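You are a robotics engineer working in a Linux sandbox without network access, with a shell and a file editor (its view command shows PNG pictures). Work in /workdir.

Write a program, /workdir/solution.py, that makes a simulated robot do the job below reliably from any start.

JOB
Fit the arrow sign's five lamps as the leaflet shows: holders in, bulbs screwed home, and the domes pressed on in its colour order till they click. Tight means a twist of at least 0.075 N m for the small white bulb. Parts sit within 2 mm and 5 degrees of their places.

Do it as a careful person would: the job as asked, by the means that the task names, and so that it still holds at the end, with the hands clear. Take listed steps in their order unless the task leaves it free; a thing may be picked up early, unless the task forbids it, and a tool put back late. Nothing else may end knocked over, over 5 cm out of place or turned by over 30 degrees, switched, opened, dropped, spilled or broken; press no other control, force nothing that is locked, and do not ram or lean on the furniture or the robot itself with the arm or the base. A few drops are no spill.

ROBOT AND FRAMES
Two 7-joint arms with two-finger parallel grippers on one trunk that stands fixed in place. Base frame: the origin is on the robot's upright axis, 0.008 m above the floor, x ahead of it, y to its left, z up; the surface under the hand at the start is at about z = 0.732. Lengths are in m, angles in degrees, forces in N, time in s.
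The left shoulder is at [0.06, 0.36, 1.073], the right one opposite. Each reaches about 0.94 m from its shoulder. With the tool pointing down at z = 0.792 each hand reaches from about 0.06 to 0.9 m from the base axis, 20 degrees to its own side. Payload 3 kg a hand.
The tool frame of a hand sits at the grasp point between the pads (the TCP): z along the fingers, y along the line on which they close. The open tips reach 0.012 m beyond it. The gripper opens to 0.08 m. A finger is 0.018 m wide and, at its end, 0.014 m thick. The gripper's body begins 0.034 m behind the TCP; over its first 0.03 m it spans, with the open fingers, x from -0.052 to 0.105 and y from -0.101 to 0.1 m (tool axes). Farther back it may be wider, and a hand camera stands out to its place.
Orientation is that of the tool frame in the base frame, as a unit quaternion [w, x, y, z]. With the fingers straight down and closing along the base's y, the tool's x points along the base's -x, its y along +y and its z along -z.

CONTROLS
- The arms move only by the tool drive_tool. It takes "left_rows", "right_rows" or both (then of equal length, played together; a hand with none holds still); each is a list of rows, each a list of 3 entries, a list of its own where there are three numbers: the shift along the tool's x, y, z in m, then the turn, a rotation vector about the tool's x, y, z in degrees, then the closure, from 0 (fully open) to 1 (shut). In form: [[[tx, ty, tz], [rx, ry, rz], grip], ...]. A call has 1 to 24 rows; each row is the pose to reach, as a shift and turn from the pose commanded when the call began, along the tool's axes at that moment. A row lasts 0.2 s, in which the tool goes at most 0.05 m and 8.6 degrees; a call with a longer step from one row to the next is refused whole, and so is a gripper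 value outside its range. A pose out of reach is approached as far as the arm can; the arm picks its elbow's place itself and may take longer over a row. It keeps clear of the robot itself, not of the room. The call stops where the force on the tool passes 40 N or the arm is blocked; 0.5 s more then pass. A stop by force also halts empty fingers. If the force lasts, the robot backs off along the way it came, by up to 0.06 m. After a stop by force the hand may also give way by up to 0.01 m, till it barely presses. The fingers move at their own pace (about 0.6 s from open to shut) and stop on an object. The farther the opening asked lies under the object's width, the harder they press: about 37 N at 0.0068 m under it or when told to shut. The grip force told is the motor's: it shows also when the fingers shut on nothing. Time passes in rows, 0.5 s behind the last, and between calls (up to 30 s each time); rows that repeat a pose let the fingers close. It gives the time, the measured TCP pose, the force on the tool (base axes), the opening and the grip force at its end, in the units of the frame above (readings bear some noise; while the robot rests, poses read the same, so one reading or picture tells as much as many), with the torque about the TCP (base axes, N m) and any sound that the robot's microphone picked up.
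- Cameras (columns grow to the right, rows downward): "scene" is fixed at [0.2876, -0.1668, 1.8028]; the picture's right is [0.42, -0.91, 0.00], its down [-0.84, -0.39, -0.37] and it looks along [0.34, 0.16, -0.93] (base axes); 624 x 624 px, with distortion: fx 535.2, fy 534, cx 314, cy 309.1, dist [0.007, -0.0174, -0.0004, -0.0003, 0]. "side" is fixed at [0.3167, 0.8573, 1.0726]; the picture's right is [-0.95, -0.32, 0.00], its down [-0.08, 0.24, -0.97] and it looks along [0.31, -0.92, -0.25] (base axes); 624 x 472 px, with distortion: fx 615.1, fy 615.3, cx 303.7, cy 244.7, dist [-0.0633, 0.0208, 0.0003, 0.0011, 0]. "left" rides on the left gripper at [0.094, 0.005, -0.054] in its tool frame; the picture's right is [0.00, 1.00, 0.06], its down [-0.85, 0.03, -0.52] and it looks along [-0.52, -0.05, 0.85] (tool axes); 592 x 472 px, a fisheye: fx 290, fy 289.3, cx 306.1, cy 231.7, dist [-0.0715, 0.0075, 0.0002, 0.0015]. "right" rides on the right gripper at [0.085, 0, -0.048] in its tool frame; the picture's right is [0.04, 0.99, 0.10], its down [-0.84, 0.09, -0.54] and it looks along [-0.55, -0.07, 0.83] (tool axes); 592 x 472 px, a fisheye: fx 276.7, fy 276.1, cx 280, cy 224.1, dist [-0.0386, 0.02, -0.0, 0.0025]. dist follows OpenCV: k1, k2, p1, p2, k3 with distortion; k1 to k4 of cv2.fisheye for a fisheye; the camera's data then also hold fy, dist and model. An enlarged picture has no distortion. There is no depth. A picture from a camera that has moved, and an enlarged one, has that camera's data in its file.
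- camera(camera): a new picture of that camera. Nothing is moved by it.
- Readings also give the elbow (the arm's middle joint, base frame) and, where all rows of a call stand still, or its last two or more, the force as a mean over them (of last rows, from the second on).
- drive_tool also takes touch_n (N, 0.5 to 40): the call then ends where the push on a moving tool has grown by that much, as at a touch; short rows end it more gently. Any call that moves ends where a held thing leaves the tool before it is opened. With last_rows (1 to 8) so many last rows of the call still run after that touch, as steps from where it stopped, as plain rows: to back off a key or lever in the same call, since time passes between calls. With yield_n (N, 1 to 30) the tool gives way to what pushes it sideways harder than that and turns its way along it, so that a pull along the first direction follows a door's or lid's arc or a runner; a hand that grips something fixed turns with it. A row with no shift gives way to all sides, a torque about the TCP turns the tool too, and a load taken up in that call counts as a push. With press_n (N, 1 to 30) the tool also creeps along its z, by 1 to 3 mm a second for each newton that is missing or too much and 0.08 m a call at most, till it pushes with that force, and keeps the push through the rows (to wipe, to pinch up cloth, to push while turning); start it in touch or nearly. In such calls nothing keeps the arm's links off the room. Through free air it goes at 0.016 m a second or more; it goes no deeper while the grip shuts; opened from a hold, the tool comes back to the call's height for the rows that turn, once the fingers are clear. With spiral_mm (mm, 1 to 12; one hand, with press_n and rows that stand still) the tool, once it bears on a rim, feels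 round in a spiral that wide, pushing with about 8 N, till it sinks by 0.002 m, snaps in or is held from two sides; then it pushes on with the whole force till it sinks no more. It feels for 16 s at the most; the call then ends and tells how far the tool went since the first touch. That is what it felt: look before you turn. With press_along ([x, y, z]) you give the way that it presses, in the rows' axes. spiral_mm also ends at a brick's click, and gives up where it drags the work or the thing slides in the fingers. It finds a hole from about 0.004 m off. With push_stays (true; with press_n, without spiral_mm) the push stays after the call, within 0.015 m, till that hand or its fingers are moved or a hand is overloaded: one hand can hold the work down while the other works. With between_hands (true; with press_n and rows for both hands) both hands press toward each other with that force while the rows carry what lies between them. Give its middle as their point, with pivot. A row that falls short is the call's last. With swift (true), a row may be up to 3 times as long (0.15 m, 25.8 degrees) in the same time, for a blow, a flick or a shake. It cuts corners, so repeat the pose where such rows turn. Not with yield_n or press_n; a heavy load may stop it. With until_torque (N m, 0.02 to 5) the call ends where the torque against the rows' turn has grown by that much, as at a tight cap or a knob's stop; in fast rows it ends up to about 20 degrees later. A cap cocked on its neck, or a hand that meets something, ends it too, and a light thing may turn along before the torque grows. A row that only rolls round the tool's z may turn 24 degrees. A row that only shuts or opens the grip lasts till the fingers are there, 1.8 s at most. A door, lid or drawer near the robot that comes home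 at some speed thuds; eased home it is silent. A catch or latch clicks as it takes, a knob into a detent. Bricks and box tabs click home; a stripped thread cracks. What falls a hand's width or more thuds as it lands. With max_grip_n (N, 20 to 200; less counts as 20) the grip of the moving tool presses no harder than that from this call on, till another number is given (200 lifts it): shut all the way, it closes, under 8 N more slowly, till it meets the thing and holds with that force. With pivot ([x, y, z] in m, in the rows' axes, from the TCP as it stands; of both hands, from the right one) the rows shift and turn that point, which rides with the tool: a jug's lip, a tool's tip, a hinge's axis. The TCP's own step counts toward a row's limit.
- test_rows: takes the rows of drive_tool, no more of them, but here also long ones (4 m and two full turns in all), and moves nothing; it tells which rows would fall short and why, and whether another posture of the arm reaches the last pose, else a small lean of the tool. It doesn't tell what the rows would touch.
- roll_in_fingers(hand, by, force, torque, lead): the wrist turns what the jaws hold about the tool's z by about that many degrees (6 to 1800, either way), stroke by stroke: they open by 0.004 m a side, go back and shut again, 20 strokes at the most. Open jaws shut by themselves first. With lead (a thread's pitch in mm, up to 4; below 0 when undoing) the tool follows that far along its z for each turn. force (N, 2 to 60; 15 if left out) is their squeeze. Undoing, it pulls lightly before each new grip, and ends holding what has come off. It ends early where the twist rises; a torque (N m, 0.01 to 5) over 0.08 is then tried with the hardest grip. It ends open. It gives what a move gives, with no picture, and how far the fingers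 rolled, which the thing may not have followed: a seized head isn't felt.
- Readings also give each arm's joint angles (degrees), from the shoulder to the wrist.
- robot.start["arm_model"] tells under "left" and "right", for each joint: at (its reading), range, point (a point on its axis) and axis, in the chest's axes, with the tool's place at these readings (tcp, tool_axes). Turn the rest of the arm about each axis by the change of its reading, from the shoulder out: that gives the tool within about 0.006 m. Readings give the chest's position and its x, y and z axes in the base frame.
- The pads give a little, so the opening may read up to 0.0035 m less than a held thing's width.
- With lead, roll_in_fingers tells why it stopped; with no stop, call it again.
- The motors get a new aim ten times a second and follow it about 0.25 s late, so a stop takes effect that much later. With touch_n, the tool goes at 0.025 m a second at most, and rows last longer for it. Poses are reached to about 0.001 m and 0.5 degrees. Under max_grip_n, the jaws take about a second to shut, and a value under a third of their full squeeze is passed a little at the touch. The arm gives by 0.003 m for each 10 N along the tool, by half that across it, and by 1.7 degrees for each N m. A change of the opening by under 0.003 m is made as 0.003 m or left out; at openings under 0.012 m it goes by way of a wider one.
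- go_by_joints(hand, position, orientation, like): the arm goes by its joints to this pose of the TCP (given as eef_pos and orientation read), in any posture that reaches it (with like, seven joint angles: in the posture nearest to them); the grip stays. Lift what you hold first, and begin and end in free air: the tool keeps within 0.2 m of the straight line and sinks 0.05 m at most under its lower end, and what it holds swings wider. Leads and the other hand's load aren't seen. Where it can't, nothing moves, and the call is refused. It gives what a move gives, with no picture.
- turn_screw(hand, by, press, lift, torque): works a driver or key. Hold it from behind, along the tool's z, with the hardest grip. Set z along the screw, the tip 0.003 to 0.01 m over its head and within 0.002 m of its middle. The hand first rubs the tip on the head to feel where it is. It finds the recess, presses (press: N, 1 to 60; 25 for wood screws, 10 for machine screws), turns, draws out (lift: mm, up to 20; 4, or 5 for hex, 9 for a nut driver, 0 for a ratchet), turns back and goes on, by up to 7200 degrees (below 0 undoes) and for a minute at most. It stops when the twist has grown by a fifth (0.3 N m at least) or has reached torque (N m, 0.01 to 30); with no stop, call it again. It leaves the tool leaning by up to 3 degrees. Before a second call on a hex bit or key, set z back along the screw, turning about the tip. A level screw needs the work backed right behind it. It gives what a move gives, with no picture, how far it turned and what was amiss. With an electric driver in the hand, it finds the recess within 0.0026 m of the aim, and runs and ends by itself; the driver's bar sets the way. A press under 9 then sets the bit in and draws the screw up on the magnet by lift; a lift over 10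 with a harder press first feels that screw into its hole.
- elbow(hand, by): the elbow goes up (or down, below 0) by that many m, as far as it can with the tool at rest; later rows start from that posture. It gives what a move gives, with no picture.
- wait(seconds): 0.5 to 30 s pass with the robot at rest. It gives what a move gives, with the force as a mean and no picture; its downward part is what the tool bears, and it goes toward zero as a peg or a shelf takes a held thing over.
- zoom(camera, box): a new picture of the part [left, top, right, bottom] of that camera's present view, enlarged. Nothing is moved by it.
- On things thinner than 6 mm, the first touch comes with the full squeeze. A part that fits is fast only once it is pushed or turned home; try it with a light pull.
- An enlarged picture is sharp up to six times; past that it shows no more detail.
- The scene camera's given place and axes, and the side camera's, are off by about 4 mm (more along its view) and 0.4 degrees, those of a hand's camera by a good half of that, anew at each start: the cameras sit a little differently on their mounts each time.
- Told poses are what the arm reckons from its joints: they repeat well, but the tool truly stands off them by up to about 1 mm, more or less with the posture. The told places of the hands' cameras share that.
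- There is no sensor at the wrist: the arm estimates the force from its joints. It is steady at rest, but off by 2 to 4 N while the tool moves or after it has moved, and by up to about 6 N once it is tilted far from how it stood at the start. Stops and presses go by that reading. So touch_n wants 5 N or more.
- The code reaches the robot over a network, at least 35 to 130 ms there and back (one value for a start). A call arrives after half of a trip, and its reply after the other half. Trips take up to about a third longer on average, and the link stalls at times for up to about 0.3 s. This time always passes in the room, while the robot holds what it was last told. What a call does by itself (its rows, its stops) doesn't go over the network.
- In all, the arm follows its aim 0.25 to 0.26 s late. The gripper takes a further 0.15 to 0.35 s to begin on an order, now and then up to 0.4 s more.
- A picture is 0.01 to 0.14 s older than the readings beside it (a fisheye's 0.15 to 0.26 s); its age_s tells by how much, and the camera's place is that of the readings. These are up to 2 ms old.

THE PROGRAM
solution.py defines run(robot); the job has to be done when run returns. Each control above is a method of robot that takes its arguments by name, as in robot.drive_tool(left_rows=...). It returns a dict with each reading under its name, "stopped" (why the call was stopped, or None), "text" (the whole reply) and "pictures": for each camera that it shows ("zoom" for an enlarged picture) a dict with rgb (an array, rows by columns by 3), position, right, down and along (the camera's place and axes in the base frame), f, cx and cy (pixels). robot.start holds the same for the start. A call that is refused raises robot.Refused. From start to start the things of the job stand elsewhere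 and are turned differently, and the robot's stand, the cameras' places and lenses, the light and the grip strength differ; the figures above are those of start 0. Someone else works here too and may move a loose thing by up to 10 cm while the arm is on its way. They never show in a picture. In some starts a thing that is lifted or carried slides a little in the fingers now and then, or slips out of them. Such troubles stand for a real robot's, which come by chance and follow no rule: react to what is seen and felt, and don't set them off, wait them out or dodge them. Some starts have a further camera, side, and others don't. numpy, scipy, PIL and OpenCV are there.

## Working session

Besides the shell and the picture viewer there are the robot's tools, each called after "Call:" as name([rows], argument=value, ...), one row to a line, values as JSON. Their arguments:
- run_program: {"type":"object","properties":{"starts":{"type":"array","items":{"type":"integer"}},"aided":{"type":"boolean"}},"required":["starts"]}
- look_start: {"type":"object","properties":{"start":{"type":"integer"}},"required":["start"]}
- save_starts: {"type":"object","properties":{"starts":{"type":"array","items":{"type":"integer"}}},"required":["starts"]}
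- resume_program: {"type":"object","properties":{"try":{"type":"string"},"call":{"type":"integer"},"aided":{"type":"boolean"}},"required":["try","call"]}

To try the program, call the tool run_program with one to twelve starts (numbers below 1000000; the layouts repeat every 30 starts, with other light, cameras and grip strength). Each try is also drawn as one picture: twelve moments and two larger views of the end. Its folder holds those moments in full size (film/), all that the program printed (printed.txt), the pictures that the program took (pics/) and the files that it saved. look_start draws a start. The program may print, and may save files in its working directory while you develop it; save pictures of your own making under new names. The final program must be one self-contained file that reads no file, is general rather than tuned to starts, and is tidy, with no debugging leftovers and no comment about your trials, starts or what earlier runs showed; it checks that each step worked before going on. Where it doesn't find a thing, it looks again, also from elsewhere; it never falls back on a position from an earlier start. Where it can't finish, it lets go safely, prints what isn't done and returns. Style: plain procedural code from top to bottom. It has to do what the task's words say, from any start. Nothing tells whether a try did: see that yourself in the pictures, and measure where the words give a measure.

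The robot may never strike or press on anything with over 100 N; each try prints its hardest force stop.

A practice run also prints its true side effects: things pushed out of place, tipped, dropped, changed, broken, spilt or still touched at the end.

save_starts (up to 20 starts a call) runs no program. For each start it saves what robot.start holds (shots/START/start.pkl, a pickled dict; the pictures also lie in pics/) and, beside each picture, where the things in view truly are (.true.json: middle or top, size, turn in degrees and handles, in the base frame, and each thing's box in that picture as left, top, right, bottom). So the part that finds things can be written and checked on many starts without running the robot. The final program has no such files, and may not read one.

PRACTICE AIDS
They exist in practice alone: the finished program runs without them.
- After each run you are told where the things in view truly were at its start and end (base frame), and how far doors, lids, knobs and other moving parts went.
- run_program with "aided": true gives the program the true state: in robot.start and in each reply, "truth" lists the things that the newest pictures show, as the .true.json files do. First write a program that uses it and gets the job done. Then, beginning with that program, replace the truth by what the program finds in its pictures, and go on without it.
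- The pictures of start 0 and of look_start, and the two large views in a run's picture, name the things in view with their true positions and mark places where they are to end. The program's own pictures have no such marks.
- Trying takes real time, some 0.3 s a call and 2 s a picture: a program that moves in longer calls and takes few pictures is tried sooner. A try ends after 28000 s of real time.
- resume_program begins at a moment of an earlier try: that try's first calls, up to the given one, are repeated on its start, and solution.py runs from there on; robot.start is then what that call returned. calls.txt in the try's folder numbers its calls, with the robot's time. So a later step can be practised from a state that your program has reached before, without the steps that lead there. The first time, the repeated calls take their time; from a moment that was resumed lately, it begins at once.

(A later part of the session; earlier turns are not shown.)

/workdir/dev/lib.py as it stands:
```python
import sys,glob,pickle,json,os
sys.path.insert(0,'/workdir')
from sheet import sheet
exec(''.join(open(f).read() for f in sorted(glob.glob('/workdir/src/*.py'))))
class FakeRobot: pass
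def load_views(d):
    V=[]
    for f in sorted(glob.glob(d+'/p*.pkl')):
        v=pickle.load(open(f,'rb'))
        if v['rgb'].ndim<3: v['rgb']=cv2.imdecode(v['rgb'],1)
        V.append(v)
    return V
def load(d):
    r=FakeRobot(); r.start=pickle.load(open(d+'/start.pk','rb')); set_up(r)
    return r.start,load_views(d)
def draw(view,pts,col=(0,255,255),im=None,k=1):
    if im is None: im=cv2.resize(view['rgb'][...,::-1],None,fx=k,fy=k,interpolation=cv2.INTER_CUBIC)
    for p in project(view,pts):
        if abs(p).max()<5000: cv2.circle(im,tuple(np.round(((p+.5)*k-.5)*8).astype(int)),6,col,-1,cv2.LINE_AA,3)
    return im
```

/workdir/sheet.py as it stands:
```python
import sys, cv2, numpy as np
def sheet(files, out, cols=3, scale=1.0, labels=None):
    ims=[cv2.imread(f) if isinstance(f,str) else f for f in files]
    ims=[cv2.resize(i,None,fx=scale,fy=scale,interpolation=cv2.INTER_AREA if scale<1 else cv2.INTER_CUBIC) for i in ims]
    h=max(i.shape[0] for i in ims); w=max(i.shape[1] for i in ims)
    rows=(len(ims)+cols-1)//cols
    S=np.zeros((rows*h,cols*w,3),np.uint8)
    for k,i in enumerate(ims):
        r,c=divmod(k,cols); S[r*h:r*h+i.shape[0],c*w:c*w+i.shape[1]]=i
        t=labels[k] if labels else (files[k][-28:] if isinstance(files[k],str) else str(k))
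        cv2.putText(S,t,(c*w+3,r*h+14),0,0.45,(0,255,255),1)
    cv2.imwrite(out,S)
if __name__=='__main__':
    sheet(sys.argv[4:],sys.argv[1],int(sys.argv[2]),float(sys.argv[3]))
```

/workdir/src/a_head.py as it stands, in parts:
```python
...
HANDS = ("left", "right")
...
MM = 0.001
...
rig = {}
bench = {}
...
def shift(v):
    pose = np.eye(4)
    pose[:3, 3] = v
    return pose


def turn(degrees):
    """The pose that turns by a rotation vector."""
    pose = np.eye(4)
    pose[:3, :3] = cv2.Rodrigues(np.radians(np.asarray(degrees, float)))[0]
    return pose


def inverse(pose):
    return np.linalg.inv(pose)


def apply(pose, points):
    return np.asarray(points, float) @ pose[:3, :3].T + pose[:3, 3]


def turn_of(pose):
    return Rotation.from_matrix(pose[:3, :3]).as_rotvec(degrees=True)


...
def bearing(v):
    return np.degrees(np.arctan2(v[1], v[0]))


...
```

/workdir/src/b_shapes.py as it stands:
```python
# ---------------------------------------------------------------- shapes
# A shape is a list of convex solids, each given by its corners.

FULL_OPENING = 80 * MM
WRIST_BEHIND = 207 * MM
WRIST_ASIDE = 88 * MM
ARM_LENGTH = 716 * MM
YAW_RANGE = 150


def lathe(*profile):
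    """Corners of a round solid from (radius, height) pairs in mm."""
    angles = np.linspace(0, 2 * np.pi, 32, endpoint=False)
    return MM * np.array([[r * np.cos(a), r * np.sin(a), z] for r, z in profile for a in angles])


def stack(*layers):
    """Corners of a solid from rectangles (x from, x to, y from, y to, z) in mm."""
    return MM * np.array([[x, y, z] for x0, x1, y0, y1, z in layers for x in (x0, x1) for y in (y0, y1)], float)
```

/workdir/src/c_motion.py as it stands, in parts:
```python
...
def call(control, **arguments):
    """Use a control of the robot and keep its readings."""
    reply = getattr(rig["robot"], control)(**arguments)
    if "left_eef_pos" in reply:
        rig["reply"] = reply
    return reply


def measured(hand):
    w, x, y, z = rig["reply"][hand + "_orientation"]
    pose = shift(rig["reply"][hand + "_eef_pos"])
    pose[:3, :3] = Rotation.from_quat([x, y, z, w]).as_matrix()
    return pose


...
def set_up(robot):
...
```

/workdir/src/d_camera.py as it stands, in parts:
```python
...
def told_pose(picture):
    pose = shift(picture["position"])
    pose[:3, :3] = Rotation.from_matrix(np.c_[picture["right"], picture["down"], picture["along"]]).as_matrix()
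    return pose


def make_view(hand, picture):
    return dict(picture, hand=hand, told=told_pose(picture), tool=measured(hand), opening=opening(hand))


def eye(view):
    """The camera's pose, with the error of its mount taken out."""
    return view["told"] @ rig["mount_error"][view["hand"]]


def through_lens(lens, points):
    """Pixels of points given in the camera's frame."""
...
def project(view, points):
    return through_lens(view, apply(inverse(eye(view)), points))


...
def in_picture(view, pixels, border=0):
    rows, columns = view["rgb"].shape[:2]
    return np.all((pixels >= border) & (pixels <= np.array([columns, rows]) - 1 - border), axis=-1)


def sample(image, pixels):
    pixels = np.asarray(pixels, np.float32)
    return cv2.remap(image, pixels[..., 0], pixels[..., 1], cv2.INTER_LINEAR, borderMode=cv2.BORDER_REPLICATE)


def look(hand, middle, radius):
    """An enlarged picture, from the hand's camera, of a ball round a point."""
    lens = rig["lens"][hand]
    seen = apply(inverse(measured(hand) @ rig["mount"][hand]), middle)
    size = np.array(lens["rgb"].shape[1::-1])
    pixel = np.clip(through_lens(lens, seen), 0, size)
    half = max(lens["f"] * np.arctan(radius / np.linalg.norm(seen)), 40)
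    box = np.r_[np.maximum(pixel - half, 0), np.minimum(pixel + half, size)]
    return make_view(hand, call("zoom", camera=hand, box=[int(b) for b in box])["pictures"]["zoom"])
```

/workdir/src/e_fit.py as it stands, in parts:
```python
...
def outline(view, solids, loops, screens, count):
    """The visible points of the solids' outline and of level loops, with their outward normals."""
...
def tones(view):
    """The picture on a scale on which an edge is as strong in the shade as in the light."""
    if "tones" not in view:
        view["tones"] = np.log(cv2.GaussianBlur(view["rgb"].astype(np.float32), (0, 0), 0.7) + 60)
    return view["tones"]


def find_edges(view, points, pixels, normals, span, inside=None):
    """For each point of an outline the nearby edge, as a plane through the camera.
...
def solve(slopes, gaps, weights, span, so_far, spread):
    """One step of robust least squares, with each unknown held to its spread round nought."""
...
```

View /workdir/tmp/a.png

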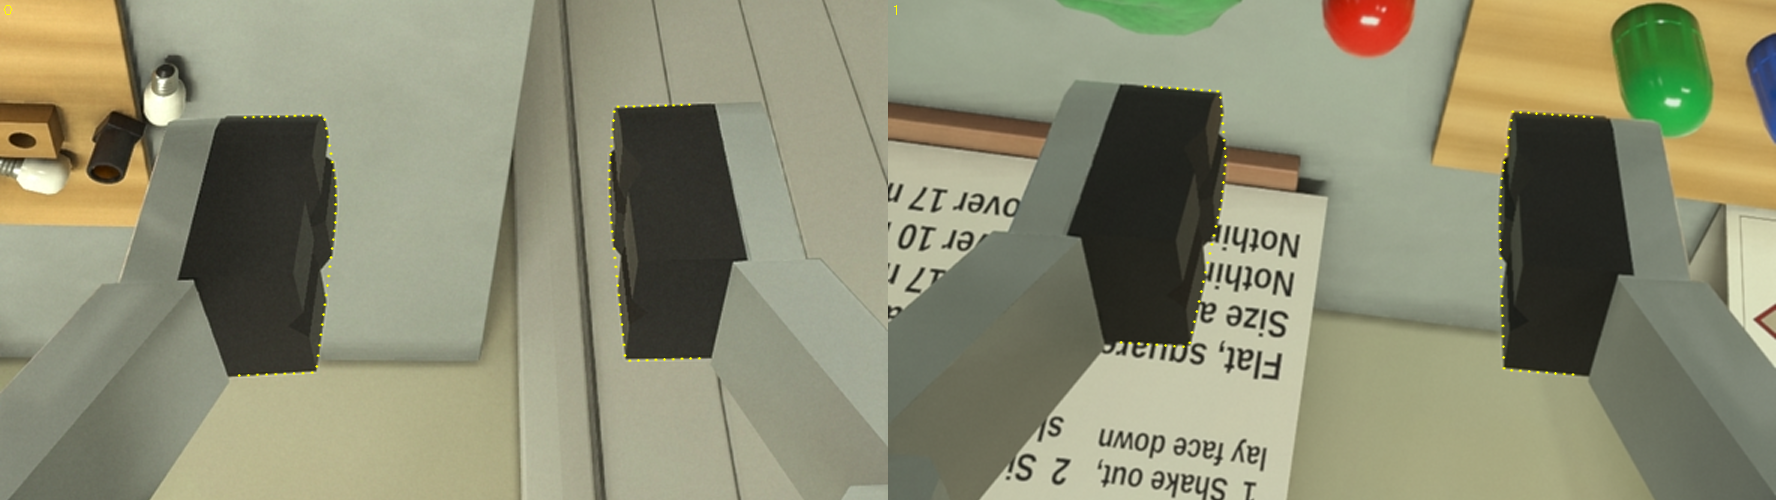

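```bash
cd /workdir; cat >> dev/lib.py <<'E'
np.set_printoptions(precision=2,suppress=True,linewidth=200)
def truth_of(st,V):
    T=list(st['truth'])
    return [t for t in T if 'shirt' not in t['name']]
E
cat > dev/o1.py <<'E'
exec(open('dev/lib.py').read())
ims=[]
for s in (30,5,14,28):
    st,V=load(f'runs/010_start{s}')
    t=[t for t in st['truth'] if 'sign' in t['name']][0]; sc=t['size'][0]/0.42
    T=shift([*t['centre'][:2],t['foot_top_z'][0]])@turn(Z*t['yaw'])
    gx,gy=np.meshgrid(np.arange(-450,450),np.arange(330,-200,-1))
    P=apply(T,np.stack([gx,gy,0*gx],-1)*MM)
    best=np.full(gx.shape,9.);im=np.zeros(gx.shape+(3,),np.uint8)
    for v in V:
        if 'model' in v or v['id'] in (0,1,13,14,9,22): continue
        px=project(v,P); d=np.linalg.norm(P[...,:2]-eye(v)[:2,3],axis=-1); ok=in_picture(v,px)&(d<best)
        im[ok]=sample(v['rgb'],px)[ok]; best[ok]=d[ok]
    im=im[...,::-1].copy()
    for x in range(-400,401,100):
        for y in range(-100,301,100): cv2.drawMarker(im,(x+450,330-y),(255,0,255),cv2.MARKER_CROSS,8)
    ims.append(im); print(s,sc,t['yaw'])
sheet(ims,'tmp/a.png',2)
E
python3 dev/o1.py
```

```text
30 1.030952380952381 -93.0
5 0.9809523809523809 -85.0
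14 0.9809523809523809 -96.0
28 1.030952380952381 -83.0
```

View /workdir/tmp/a.png

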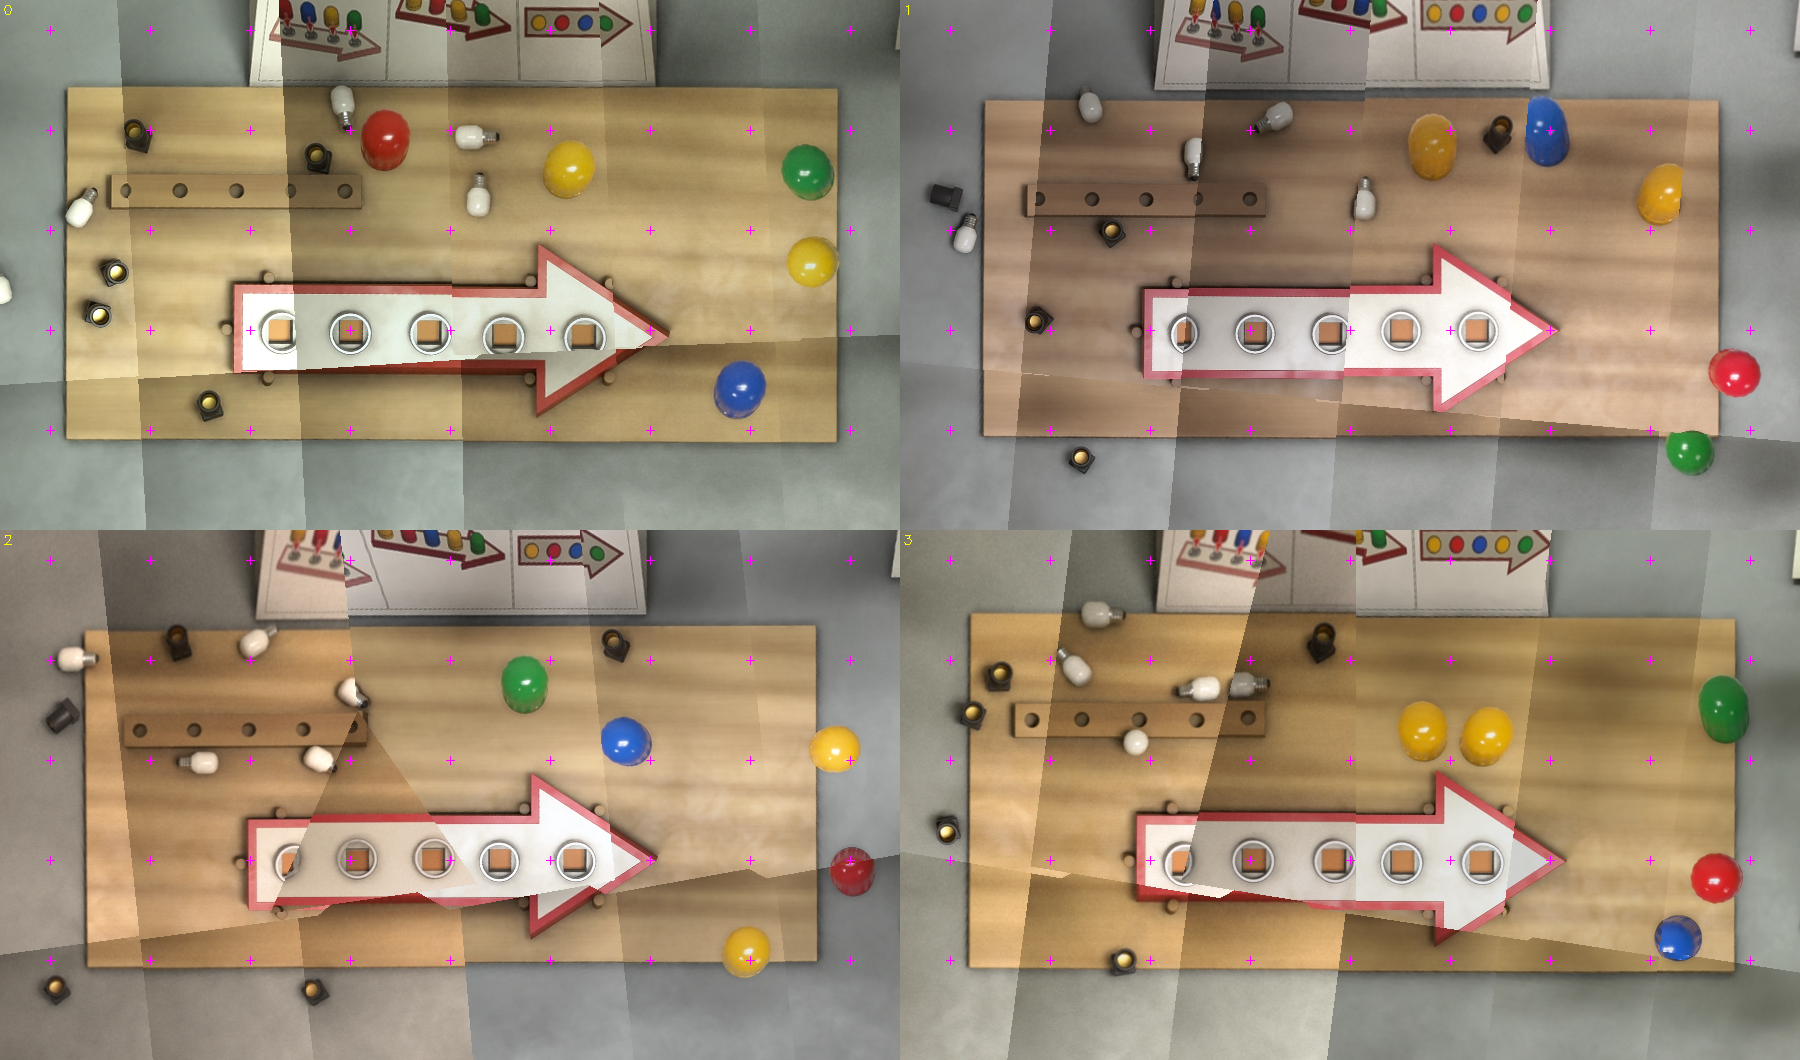

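```bash
cd /workdir; python3 - <<'E'
import cv2,numpy as np
K=np.array([[290,0,306.1],[0,289.3,231.7],[0,0,1]]);D=np.array([-0.0715,0.0075,0.0002,0.0015])
for b,f,cx,cy in (([170,80,280,170],1174.3,700,815.2),([70,240,260,420],279.8,600,-8.4),([320,130,440,230],1208.1,-58.1,547)):
    P=np.array([[[x,y] for x in (b[0],b[2]) for y in (b[1],b[3])]],float)
    u=cv2.fisheye.undistortPoints(P,K,D)[0]; print(u.min(0),u.max(0),(u.min(0)+u.max(0))/2,'|',-cx/f,-cy/f,(592-cx)/f,(592-cy)/f,(296-cx)/f,(296-cy)/f)
E
cat >> src/b_shapes.py <<'E'
def both_fingers(solids, width):
    return [(solid + [0, width / 2, 0]) * [1, side, 1] for solid in solids for side in (1, -1)]


def mirrored(*half):
    """A level loop from the corners of one half, in mm."""
    return MM * np.array([[x, y, 0] for x, y in half] + [[x, -y, 0] for x, y in half[::-1] if y], float)


def placed(pose, solids):
    return [apply(pose, solid) for solid in solids]


# The gripper, in the tool's frame.
PAD = [stack((-8.65, 8.65, 0, 9.4, -5.45), (-8.65, 8.65, 0, 9.4, 9.1), (-5.75, 5.75, 0, 9.4, 12))]
FINGER = [stack((-9, 9, 9.4, 14, -4), (-9, 9, 9.4, 14, 9), (-6, 6, 9.4, 14, 12)),
          stack((-9, 9, 8, 14, -4), (-10, 10, 15, 25, -20)),
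          stack((-10, 10, 12, 25, -20), (-10.5, 10.5, 12, 26, -34))]
PALM = [stack((-20, 20, -101, 101, -34), (-28, 28, -103, 103, -100))]

# The sign and its jig at their usual size: origin in the middle of the sign's face, x to its point.
SIGN_EDGE = mirrored((-210, 43.5), (84, 43.5), (84, 84), (210, 0))
SIGN_FACE = mirrored((-202, 35.5), (92, 35.5), (92, 69), (195.6, 0))
SEATS = MM * np.array([[-168 + 73.5 * k, 0, 0] for k in range(5)])


E
cat > src/f_sign.py <<'E'
# ---------------------------------------------------------------- the sign and the cameras' mounts

def hand_solids(view):
    """The parts of the hand that stand in its own camera's view."""
    return placed(view["tool"], both_fingers(PAD + FINGER, view["opening"]) + PALM)


def redness(view):
    red, green, blue = cv2.split(tones(view))
    return np.minimum(red - 2 * green + blue, red - green)


def spot_sign(views):
    """The sign's rough pose and size, from the red rim in a plan made of the views; or None."""
    cell, height = 3 * MM, 0.77
    x, y = np.meshgrid(np.arange(0.15, 1.1, cell), np.arange(-0.7, 0.7, cell))
    points = np.stack([x, y, np.full_like(x, height)], axis=-1)
    total, count = np.zeros(x.shape, np.float32), np.zeros(x.shape, np.float32)
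    for view in views:
        pixels = project(view, points)
        weight = in_picture(view, pixels) / np.linalg.norm(points - eye(view)[:3, 3], axis=-1) ** 8
        total += weight * np.clip(sample(redness(view), pixels), -0.1, 0.5)
        count += weight
    plan = cv2.GaussianBlur(total / np.maximum(count, 1e-6), (0, 0), 1.2)
    found = []
    for yaw in range(-180, 180, 2):
        for size in (0.93, 0.965, 1.0, 1.035, 1.07):
            rim = np.zeros((171, 171), np.float32)
            for loop, value in ((SIGN_EDGE, 1), (SIGN_FACE, 0)):
                cv2.fillPoly(rim, [np.int32(8 * (apply(turn(Z * yaw), loop * size)[:, :2] / cell + 85))], value, shift=3)
            match = cv2.matchTemplate(plan, (rim - cv2.GaussianBlur(rim, (0, 0), 4)) / rim.sum(), cv2.TM_CCORR)
            _, score, _, (column, row) = cv2.minMaxLoc(match)
            found.append((score, shift(points[row + 85, column + 85]) @ turn(Z * yaw), size))
    score, pose, size = max(found, key=lambda f: f[0])
    return (pose, size) if score > 0.05 else None


def calibrate(finger_views, sign_views, pose, size):
    """Fit the sign's pose and size together with the errors of both cameras' mounts.

    The pads pin each camera to its hand, and the sign's white face pins the views to each other.
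    Returns the share of the face's edge that was found where it should be.
    """
    spread = np.array([20 * MM] * 3 + [5, 0.05] + [2 * MM, 2 * MM, 3 * MM, 0.25, 0.25, 0.25] * 2)
    unknowns = np.zeros(17)
    for span in MM * np.array([12, 8, 6, 4, 3, 2, 1.5, 1, 0.7, 0.5, 0.4]):
        bench["sign"], bench["size"] = shift(unknowns[:3]) @ pose @ turn(Z * unknowns[3]), size + unknowns[4]
        rows, agreeing = [], []
        for k, view in enumerate(finger_views + sign_views):
            on_sign = k >= len(finger_views)
            if on_sign:
                points, pixels, normals = outline(view, [], [on_jig(SIGN_FACE)], hand_solids(view), 240)
                inside = -redness(view) if span > 1.8 * MM else tones(view)[..., 1].copy()
            else:
                pads, fingers = (placed(view["tool"], both_fingers(s, view["opening"])) for s in (PAD, FINGER))
                points, pixels, normals = outline(view, pads, [], fingers, 120)
                inside = -tones(view).max(axis=2)
            if len(points) < 10:
                continue
            planes, gaps, clear = find_edges(view, points, pixels, normals, span if on_sign else min(span, 5 * MM), inside)
            slopes, arm = np.zeros((len(points), 17)), points - bench["sign"][:3, 3]
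            if on_sign:
                slopes[:, :5] = np.c_[planes, np.radians(np.cross(arm, planes)[:, 2]), np.sum(planes * arm, axis=1)]
                agreeing.append(clear * (abs(gaps) < MM))
            first, own = 5 + 6 * HANDS.index(view["hand"]), planes @ eye(view)[:3, :3]
            slopes[:, first:first + 6] = -np.c_[own, np.radians(np.cross(apply(inverse(eye(view)), points), own))]
            sharpness = 0.25 if on_sign else 1.0
            rows.append((slopes * sharpness, gaps * sharpness, clear / (0.4 * MM) ** 2))
        if not agreeing:
            return 0.0
        unknowns += solve(*(np.concatenate(r) for r in zip(*rows)), span, unknowns, spread)
        for hand, error in zip(HANDS, unknowns[5:].reshape(2, 6)):
            rig["mount_error"][hand] = shift(error[:3]) @ turn(error[3:])
    return np.concatenate(agreeing).mean()


def on_jig(points):
    return apply(bench["sign"], np.asarray(points) * bench["size"])


E
python3 - <<'E'
import re
s=open('/workdir/src/d_camera.py').read()
i=s.index('def look(')
s=s[:i]+'''def look(hand, middle, radius):
    """An enlarged picture, from the hand's camera, of a ball round a point."""
    lens = rig["lens"][hand]
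    seen = apply(inverse(measured(hand) @ rig["mount"][hand] @ rig["mount_error"][hand]), middle)
    size = np.array(lens["rgb"].shape[1::-1])
    ends = through_lens(lens, seen + np.outer([-radius, radius], X))
    pixel = np.clip(ends.mean(axis=0), 20, size - 20)
    half = np.array([max(abs(ends[1, 0] - ends[0, 0]) / 2, 40), 16])
    box = np.r_[np.maximum(pixel - half, 0), np.minimum(pixel + half, size)]
    return make_view(hand, call("zoom", camera=hand, box=[int(b) for b in box])["pictures"]["zoom"])


'''
open('/workdir/src/d_camera.py','w').write(s)
E
cat > dev/t1.py <<'E'
exec(open('dev/lib.py').read())
import time
res={k:[] for k in range(7)}
for d in sorted(glob.glob('runs/010_*')):
    st,V=load(d); t0=time.time()
    r=spot_sign([make_view(h,st['pictures'][h]) for h in HANDS]); t1=time.time()
    F=[v for v in V if v['id'] in (0,1,13,14)]; T=[v for v in V if 'model' not in v and v['id'] not in (0,1,13,14,9,22)]
    ok=calibrate(F,T,*r)
    t=[t for t in st['truth'] if 'sign' in t['name']]
    S=bench['sign']
    print(d[9:],f'{t1-t0:.1f} {time.time()-t1:.1f} ok {ok:.2f}', (r[0][:3,3]-S[:3,3])*1000,end=' ')
    if t: t=t[0]; print((S[:3,3]-[*t['centre'][:2],t['foot_top_z'][0]])*1000,round(bearing(S[:3,0])-t['yaw'],1),round(bench['size']*420-t['size'][0]*1000,1),end=' ')
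    print(*[np.r_[rig['mount_error'][h][:3,3]*1000,turn_of(rig['mount_error'][h])] for h in HANDS])
    pickle.dump((dict(bench),rig['mount_error']),open(d+'/cal.pk','wb'))
    for v in T:
        p,px,n=outline(v,[],[on_jig(SIGN_FACE)],hand_solids(v),240)
        if len(p)<10: continue
        pl,g,c=find_edges(v,p,px,n,MM,tones(v)[...,1].copy())
        l=apply(inverse(S),p)/bench['size']; m=pl@S[:3,:3]
        for a,b,gg in zip(l,m,g):
            k=0 if a[0]<-.2019 else 1 if a[0]<.0919 else 2 if a[0]<.0921 else 3 if a[0]<.14 else 4
            res[k].append(gg*1000)
print([round(np.median(res[k]),2) for k in range(5)])
E
python3 dev/t1.py
```

```text
[-0.59664297 -0.66664027] [-0.09200898 -0.21803411] [-0.34432597 -0.44233719] | -0.5960998041386358 -0.6942008004768799 -0.0919696840671038 -0.1900706804053479 -0.3440347441028698 -0.4421357404411139
[-1.63872457  0.02899722] [-0.16066808  1.31011634] [-0.89969632  0.66955678] | -2.144388849177984 0.03002144388849178 -0.028591851322373123 2.145818441744103 -1.0864903502501786 1.0879199428162973
[ 0.04797634 -0.4098072 ] [ 0.53825695 -0.00588181] [ 0.29311664 -0.2078445 ] | 0.04809204536048341 -0.45277708798940486 0.5381177054879563 0.037248572138068044 0.29310487542421987 -0.2077642579256684
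start1 1.0 0.9 ok 0.89 [-7.33  1.78  9.22] [-0.67  0.22 20.78] 0.3 0.6 [-0.35 -1.72 -2.49 -0.03  0.25 -0.15] [ 0.6  -0.6  -2.95  0.18 -0.22  0.07]
start11 1.0 0.9 ok 0.92 [-1.74 -1.62  1.48] [-2.45  0.12 -3.28 -0.04 -0.03 -0.1 ] [-2.72  0.76 -5.32  0.22  0.26  0.04]
start13 1.0 0.9 ok 0.93 [1.27 0.56 4.12] [-1.27  0.44 20.88] -0.4 1.7 [1.4  1.07 0.61 0.35 0.19 0.23] [-1.5   0.6   0.52  0.47  0.06 -0.43]
start14 1.0 0.9 ok 0.93 [-0.9  -3.6   2.71] [-1.1   0.6  20.29] 0.1 0.6 [-0.21 -1.64  2.58 -0.05  0.1   0.32] [ 1.29 -1.86 -3.01  0.15  0.06  0.08]
start19 1.0 0.9 ok 0.93 [-2.98  0.44  0.09] [-0.02  0.56 20.91] 0.4 0.1 [ 0.47  2.32  3.63  0.08  0.2  -0.12] [-2.71 -1.63  4.26 -0.04 -0.   -0.03]
start2 1.0 0.9 ok 0.93 [ 1.24 -0.5  -2.78] [-1.24  1.5  20.78] 0.4 1.5 [ 1.9  -2.8  -3.65  0.24  0.02  0.1 ] [-0.29  0.36 -2.7   0.06 -0.06 -0.18]
start25 1.0 0.9 ok 0.93 [-7.1   3.34  5.09] [ 0.1  -0.34 19.91] -0.4 2.3 [-2.49  2.38  2.61 -0.03 -0.1   0.04] [-1.81  1.61  4.13  0.3  -0.18 -0.08]
start28 1.0 0.9 ok 0.90 [ 0.49 -4.9  -0.5 ] [-0.49  0.9  21.5 ] -0.1 1.3 [ 1.86 -0.95  1.92  0.39  0.18 -0.11] [ 0.04 -0.33 -0.22  0.02  0.1   0.03]
start30 1.0 0.9 ok 0.93 [-3.95 -0.19  7.16] [-0.05  0.19 21.84] -0.1 -0.0 [-1.57  0.61 -3.14  0.03  0.12 -0.05] [ 2.97 -0.41  1.99 -0.    0.09 -0.15]
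start5 1.0 0.9 ok 0.93 [ 1.15 -2.01 -7.75] [-0.15  0.01 19.75] -0.2 1.1 [-1.78  2.63  0.27  0.16  0.17 -0.17] [ 2.5   0.1  -0.66  0.16 -0.08  0.13]
[np.float64(-0.05), np.float64(0.07), np.float64(2.99), np.float64(-0.31), np.float64(0.25)]
```

```bash
cd /workdir; cat > dev/dim2.py <<'E'
exec(open('dev/lib.py').read())
q=np.array([-202,35.5,89,35.5,89,71,195.6])
def face(q): return mirrored((q[0],q[1]),(q[2],q[3]),(q[4],q[5]),(q[6],0))
D=[(d,*load(d)) for d in sorted(glob.glob('runs/010_*'))]
for it in range(4):
    SIGN_FACE=face(q); J=[];G=[];E=[];oks=[]
    for d,st,V in D:
        r=FakeRobot(); r.start=st; set_up(r)
        b,_=pickle.load(open(d+'/cal.pk','rb'))
        F=[v for v in V if v['id'] in (0,1,13,14)]; T=[v for v in V if 'model' not in v and v['id'] not in (0,1,13,14,9,22)]
        oks.append(calibrate(F,T,b['sign'],b['size'])); S=bench['sign']
        pickle.dump((dict(bench),rig['mount_error']),open(d+'/cal.pk','wb'))
        t=[t for t in st['truth'] if 'sign' in t['name']]
        if t: t=t[0]; E.append(np.r_[S[:3,:3].T@(S[:3,3]-[*t['centre'][:2],t['foot_top_z'][0]])*1000/bench['size'],bench['size']*420-t['size'][0]*1000])
        for v in T:
            p,px,n=outline(v,[],[on_jig(SIGN_FACE)],hand_solids(v),480)
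            if len(p)<10: continue
            pl,g,c=find_edges(v,p,px,n,2*MM,tones(v)[...,1].copy())
            l=apply(inverse(S),p)/bench['size']; m=pl@S[:3,:3]
            A=SIGN_FACE;B=np.roll(A,-1,0); tt=np.clip(((l[:,None]-A)*(B-A)).sum(-1)/((B-A)**2).sum(-1),0,1)
            k=np.linalg.norm(l[:,None]-A-tt[...,None]*(B-A),axis=-1).argmin(1); tt=tt[np.arange(len(k)),k][:,None]
            j=[]
            for e in np.eye(7):
                dA=face(q+e)-A; j.append(((dA[k]*(1-tt)+np.roll(dA,-1,0)[k]*tt)*m).sum(1))
            J.append(np.array(j).T*1000);G.append(g*1000)
        for v in V: v.pop('tones',None)
    J=np.concatenate(J);G=np.concatenate(G)
    q=q+solve(J,G,np.ones(len(G)),2,np.zeros(7),np.ones(7)*5)
    E=np.array(E); m=E.mean(0)
    print(q,'err',m,E.std(0),np.median(abs(G)),np.min(oks))
    if it<3: q=q*(1+m[3]/420); q[[0,2,4,6]]+=m[0]
E
python3 dev/dim2.py
```

```text
[-201.94   35.59   88.91   35.55   88.85   70.38  196.73] err [-0.41 -0.53 20.62  0.93] [0.41 0.61 0.36 0.69] 0.21901099013340566 0.9526565
[-202.78   35.69   88.67   35.64   88.63   70.53  196.82] err [-0.03 -0.55 20.68 -0.07] [0.42 0.65 0.38 0.69] 0.17414138864881631 0.95398253
[-202.76   35.69   88.64   35.64   88.61   70.52  196.78] err [-0.01 -0.54 20.68 -0.02] [0.42 0.65 0.39 0.69] 0.17326676746088482 0.9558668
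[-202.76   35.69   88.63   35.64   88.6    70.52  196.77] err [-0.01 -0.53 20.68 -0.01] [0.42 0.65 0.39 0.69] 0.17270627404826835 0.9558658
```

```bash
cd /workdir; sed -i 's/^SIGN_FACE = .*/SIGN_FACE = mirrored((-202.8, 35.7), (88.6, 35.7), (88.6, 70.5), (196.8, 0))/' src/b_shapes.py; cat > dev/dim3.py <<'E'
exec(open('dev/lib.py').read())
from scipy.optimize import least_squares
R={}
for s in range(30):
    th=json.load(open(f'shots/{s}/pics/000_scene.true.json'))['things']
    sg=[t for t in th if 'sign' in t['name']]
    if not sg: continue
    sc=sg[0]['size'][0]/.42
    for n in ('holder','bulb','dome','sign'):
        t=[t for t in th if n in t['name']][0]
        R.setdefault(n,[]).append([(np.array(t['size'])-.0005)/sc*1000,(np.array(t['size'])+.0005)/sc*1000])
    for t in th:
        if 'bulb' not in t['name'] and t['tilt']==0 and t['foot_top_z'][0]<sg[0]['foot_top_z'][0]-.004: R.setdefault('b',[]).append((sg[0]['foot_top_z'][0]-t['foot_top_z'][0])/sc*1000)
print('board',np.mean(R.pop('b')))
for n,a in R.items(): a=np.array(a); print(n,a[:,0].max(0),a[:,1].min(0))
rig['mount_error']={'x':np.eye(4)}
def V(n):
    p=json.load(open(f'runs/004_start0/pics/{n}_zoom.json')); p['rgb']=cv2.imread(f'runs/004_start0/pics/{n}_zoom.png')[...,::-1].copy(); p['hand']='x'; p['told']=told_pose(p); return p
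sc=1.031
def holder(q): return [stack(*[(-q[0]+c,q[0]-c,-q[0]+d,q[0]-d,z) for c,d,z in ((q[5],q[5],0),(0,q[5],q[5]),(q[5],0,q[5]),(0,q[5],q[1]-q[5]),(q[5],0,q[1]-q[5]),(q[5],q[5],q[1]))]),lathe((q[2],q[1]),(q[2],q[3]-q[4]),(q[2]-q[4],q[3]))]
def bulb(q): return [lathe((q[0],0),(q[1],q[2]),(q[1],q[3])),lathe((q[1],q[3]),(q[4],q[5]),(q[6],q[7]),(q[6],q[8]),(q[9],q[10]),(q[11],q[12]),(q[14],q[13]))]
def dome(q): return [lathe((q[0],0),(q[0],7),(q[1],q[2]),*[(q[1]*np.cos(a),q[2]+(q[3]-q[2])*np.sin(a)) for a in np.radians([15,30,45,60,75,90])])]
ims=[]
for f,q,n,T,fix in ((holder,[10.6,9.5,9.9,29.7,.4,.7],'004',shift([.6145,.2813,.7413])@turn(Z*161),(3,29.7)),(bulb,[2.2,6.4,3.5,13,9.5,16,10.7,20,33,9,37,5,40,40.9,1],'005',shift([.65,.379,.7435])@turn(Z*101)@turn(-X*90)@shift([0,0,-.021]),(13,40.95)),(dome,[22.9,22.5,33,54.6],'002',shift([.765,-.015,.7413]),(3,54.6))):
    v=V(n); q=np.array(q,float); q0=q.copy(); x=np.zeros(6)
    def model(y): return placed(shift(y[:3]*MM)@T@turn(y[3:6]),[s*sc for s in f(y[6:])])
    best=[]
    for a in np.arange(-10,10.1,1):
        for b in np.arange(-10,10.1,1):
            y=np.r_[v['told'][:3,0]*a+v['told'][:3,1]*b,0,0,0,q]
            p,px,nn=outline(v,model(y),[],[],60); pl,g,c=find_edges(v,p,px,nn,MM); 
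            s=np.linalg.norm(sample(tones(v),(px+nn*v['f']/900)[None])-sample(tones(v),(px-nn*v['f']/900)[None]),axis=2)[0]
            best.append((np.mean(np.minimum(s,.5)),y))
    y=max(best,key=lambda b:b[0])[1]
    for it,span in enumerate((1.5,1,1,.7,.5,.4,.3,.3)):
        p,px,nn=outline(v,model(y),[],[],200); pl,g,c=find_edges(v,p,px,nn,span*MM)
        tgt=project(v,p+pl*g[:,None])
        def res(y):
            hs=[cv2.convexHull(project(v,s).astype(np.float32)) for s in model(y)]
            return np.r_[[max(cv2.pointPolygonTest(s,tuple(map(float,p)),True) for s in hs) for p in tgt]*c,(y[6:]-q0)*(30 if it<2 else .3),y[:6]*.2,(y[6+fix[0]]-fix[1])*30]
        y=least_squares(res,y,jac=lambda y:np.array([(res(y+e*.02)-res(y-e*.02))/.04 for e in np.eye(len(y))]).T,loss='soft_l1',max_nfev=5).x
    print(f.__name__,y[:6],y[6:])
    p=outline(v,model(y),[],[],80)[0]; im=draw(v,p); c=project(v,p).mean(0).astype(int); ims.append(im[max(c[1]-150,0):c[1]+150,max(c[0]-200,0):c[0]+240])
sheet(ims,'tmp/a.png',3)
E
python3 dev/dim3.py
```

```text
board 8.537643546285196
holder [21.   21.   29.58] [21.15 21.15 29.65]
bulb [21.   21.   41.03] [21.15 21.15 41.09]
dome [45.85 45.85 54.37] [45.86 45.86 54.54]
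sign [419.52 168.1   27.64] [420.48 167.9   27.71]
holder [-8.58 14.77  8.95 -0.14 -0.05 -0.38] [10.16 10.1   9.73 29.71  0.49  1.09]
bulb [-1.81 -0.88  0.97  0.    0.    0.  ] [ 2.2  6.4  3.5 13.   9.5 16.  10.7 20.  33.   9.  37.   5.  40.  40.9  1. ]
dome [-1.23  1.09  2.51 -0.3  -0.1   3.42] [22.52 21.58 35.78 54.6 ]
```

View /workdir/tmp/a.png

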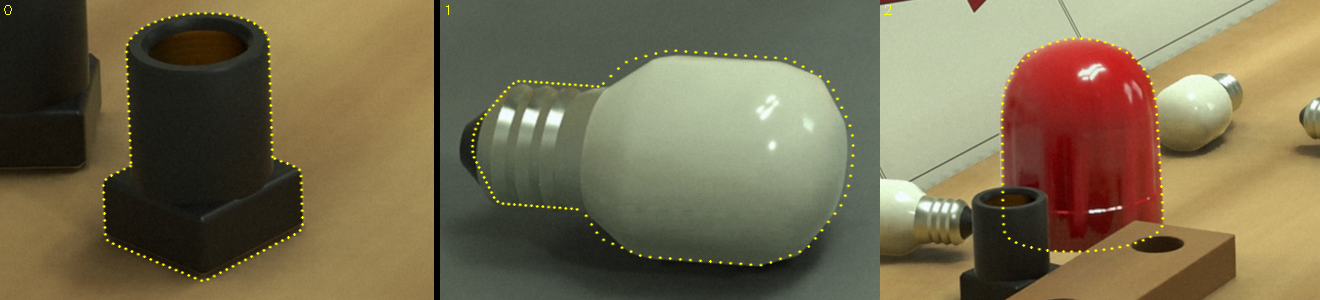

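```bash
cd /workdir && ls src dev runs | head -100
```

```text
dev:
c1.py
dim1.py
dim2.py
dim3.py
e1.py
e2.py
e3.py
e4.py
lib.py
log.py
m0.py
o1.py
t1.py

runs:
003_start1
004_start0
005_start0
006_start0
007_start0
008_start0
009_start0
010_start1
010_start11
010_start13
010_start14
010_start19
010_start2
010_start25
010_start28
010_start30
010_start5

src:
a_head.py
b_shapes.py
c_motion.py
d_camera.py
e_fit.py
f_sign.py
```

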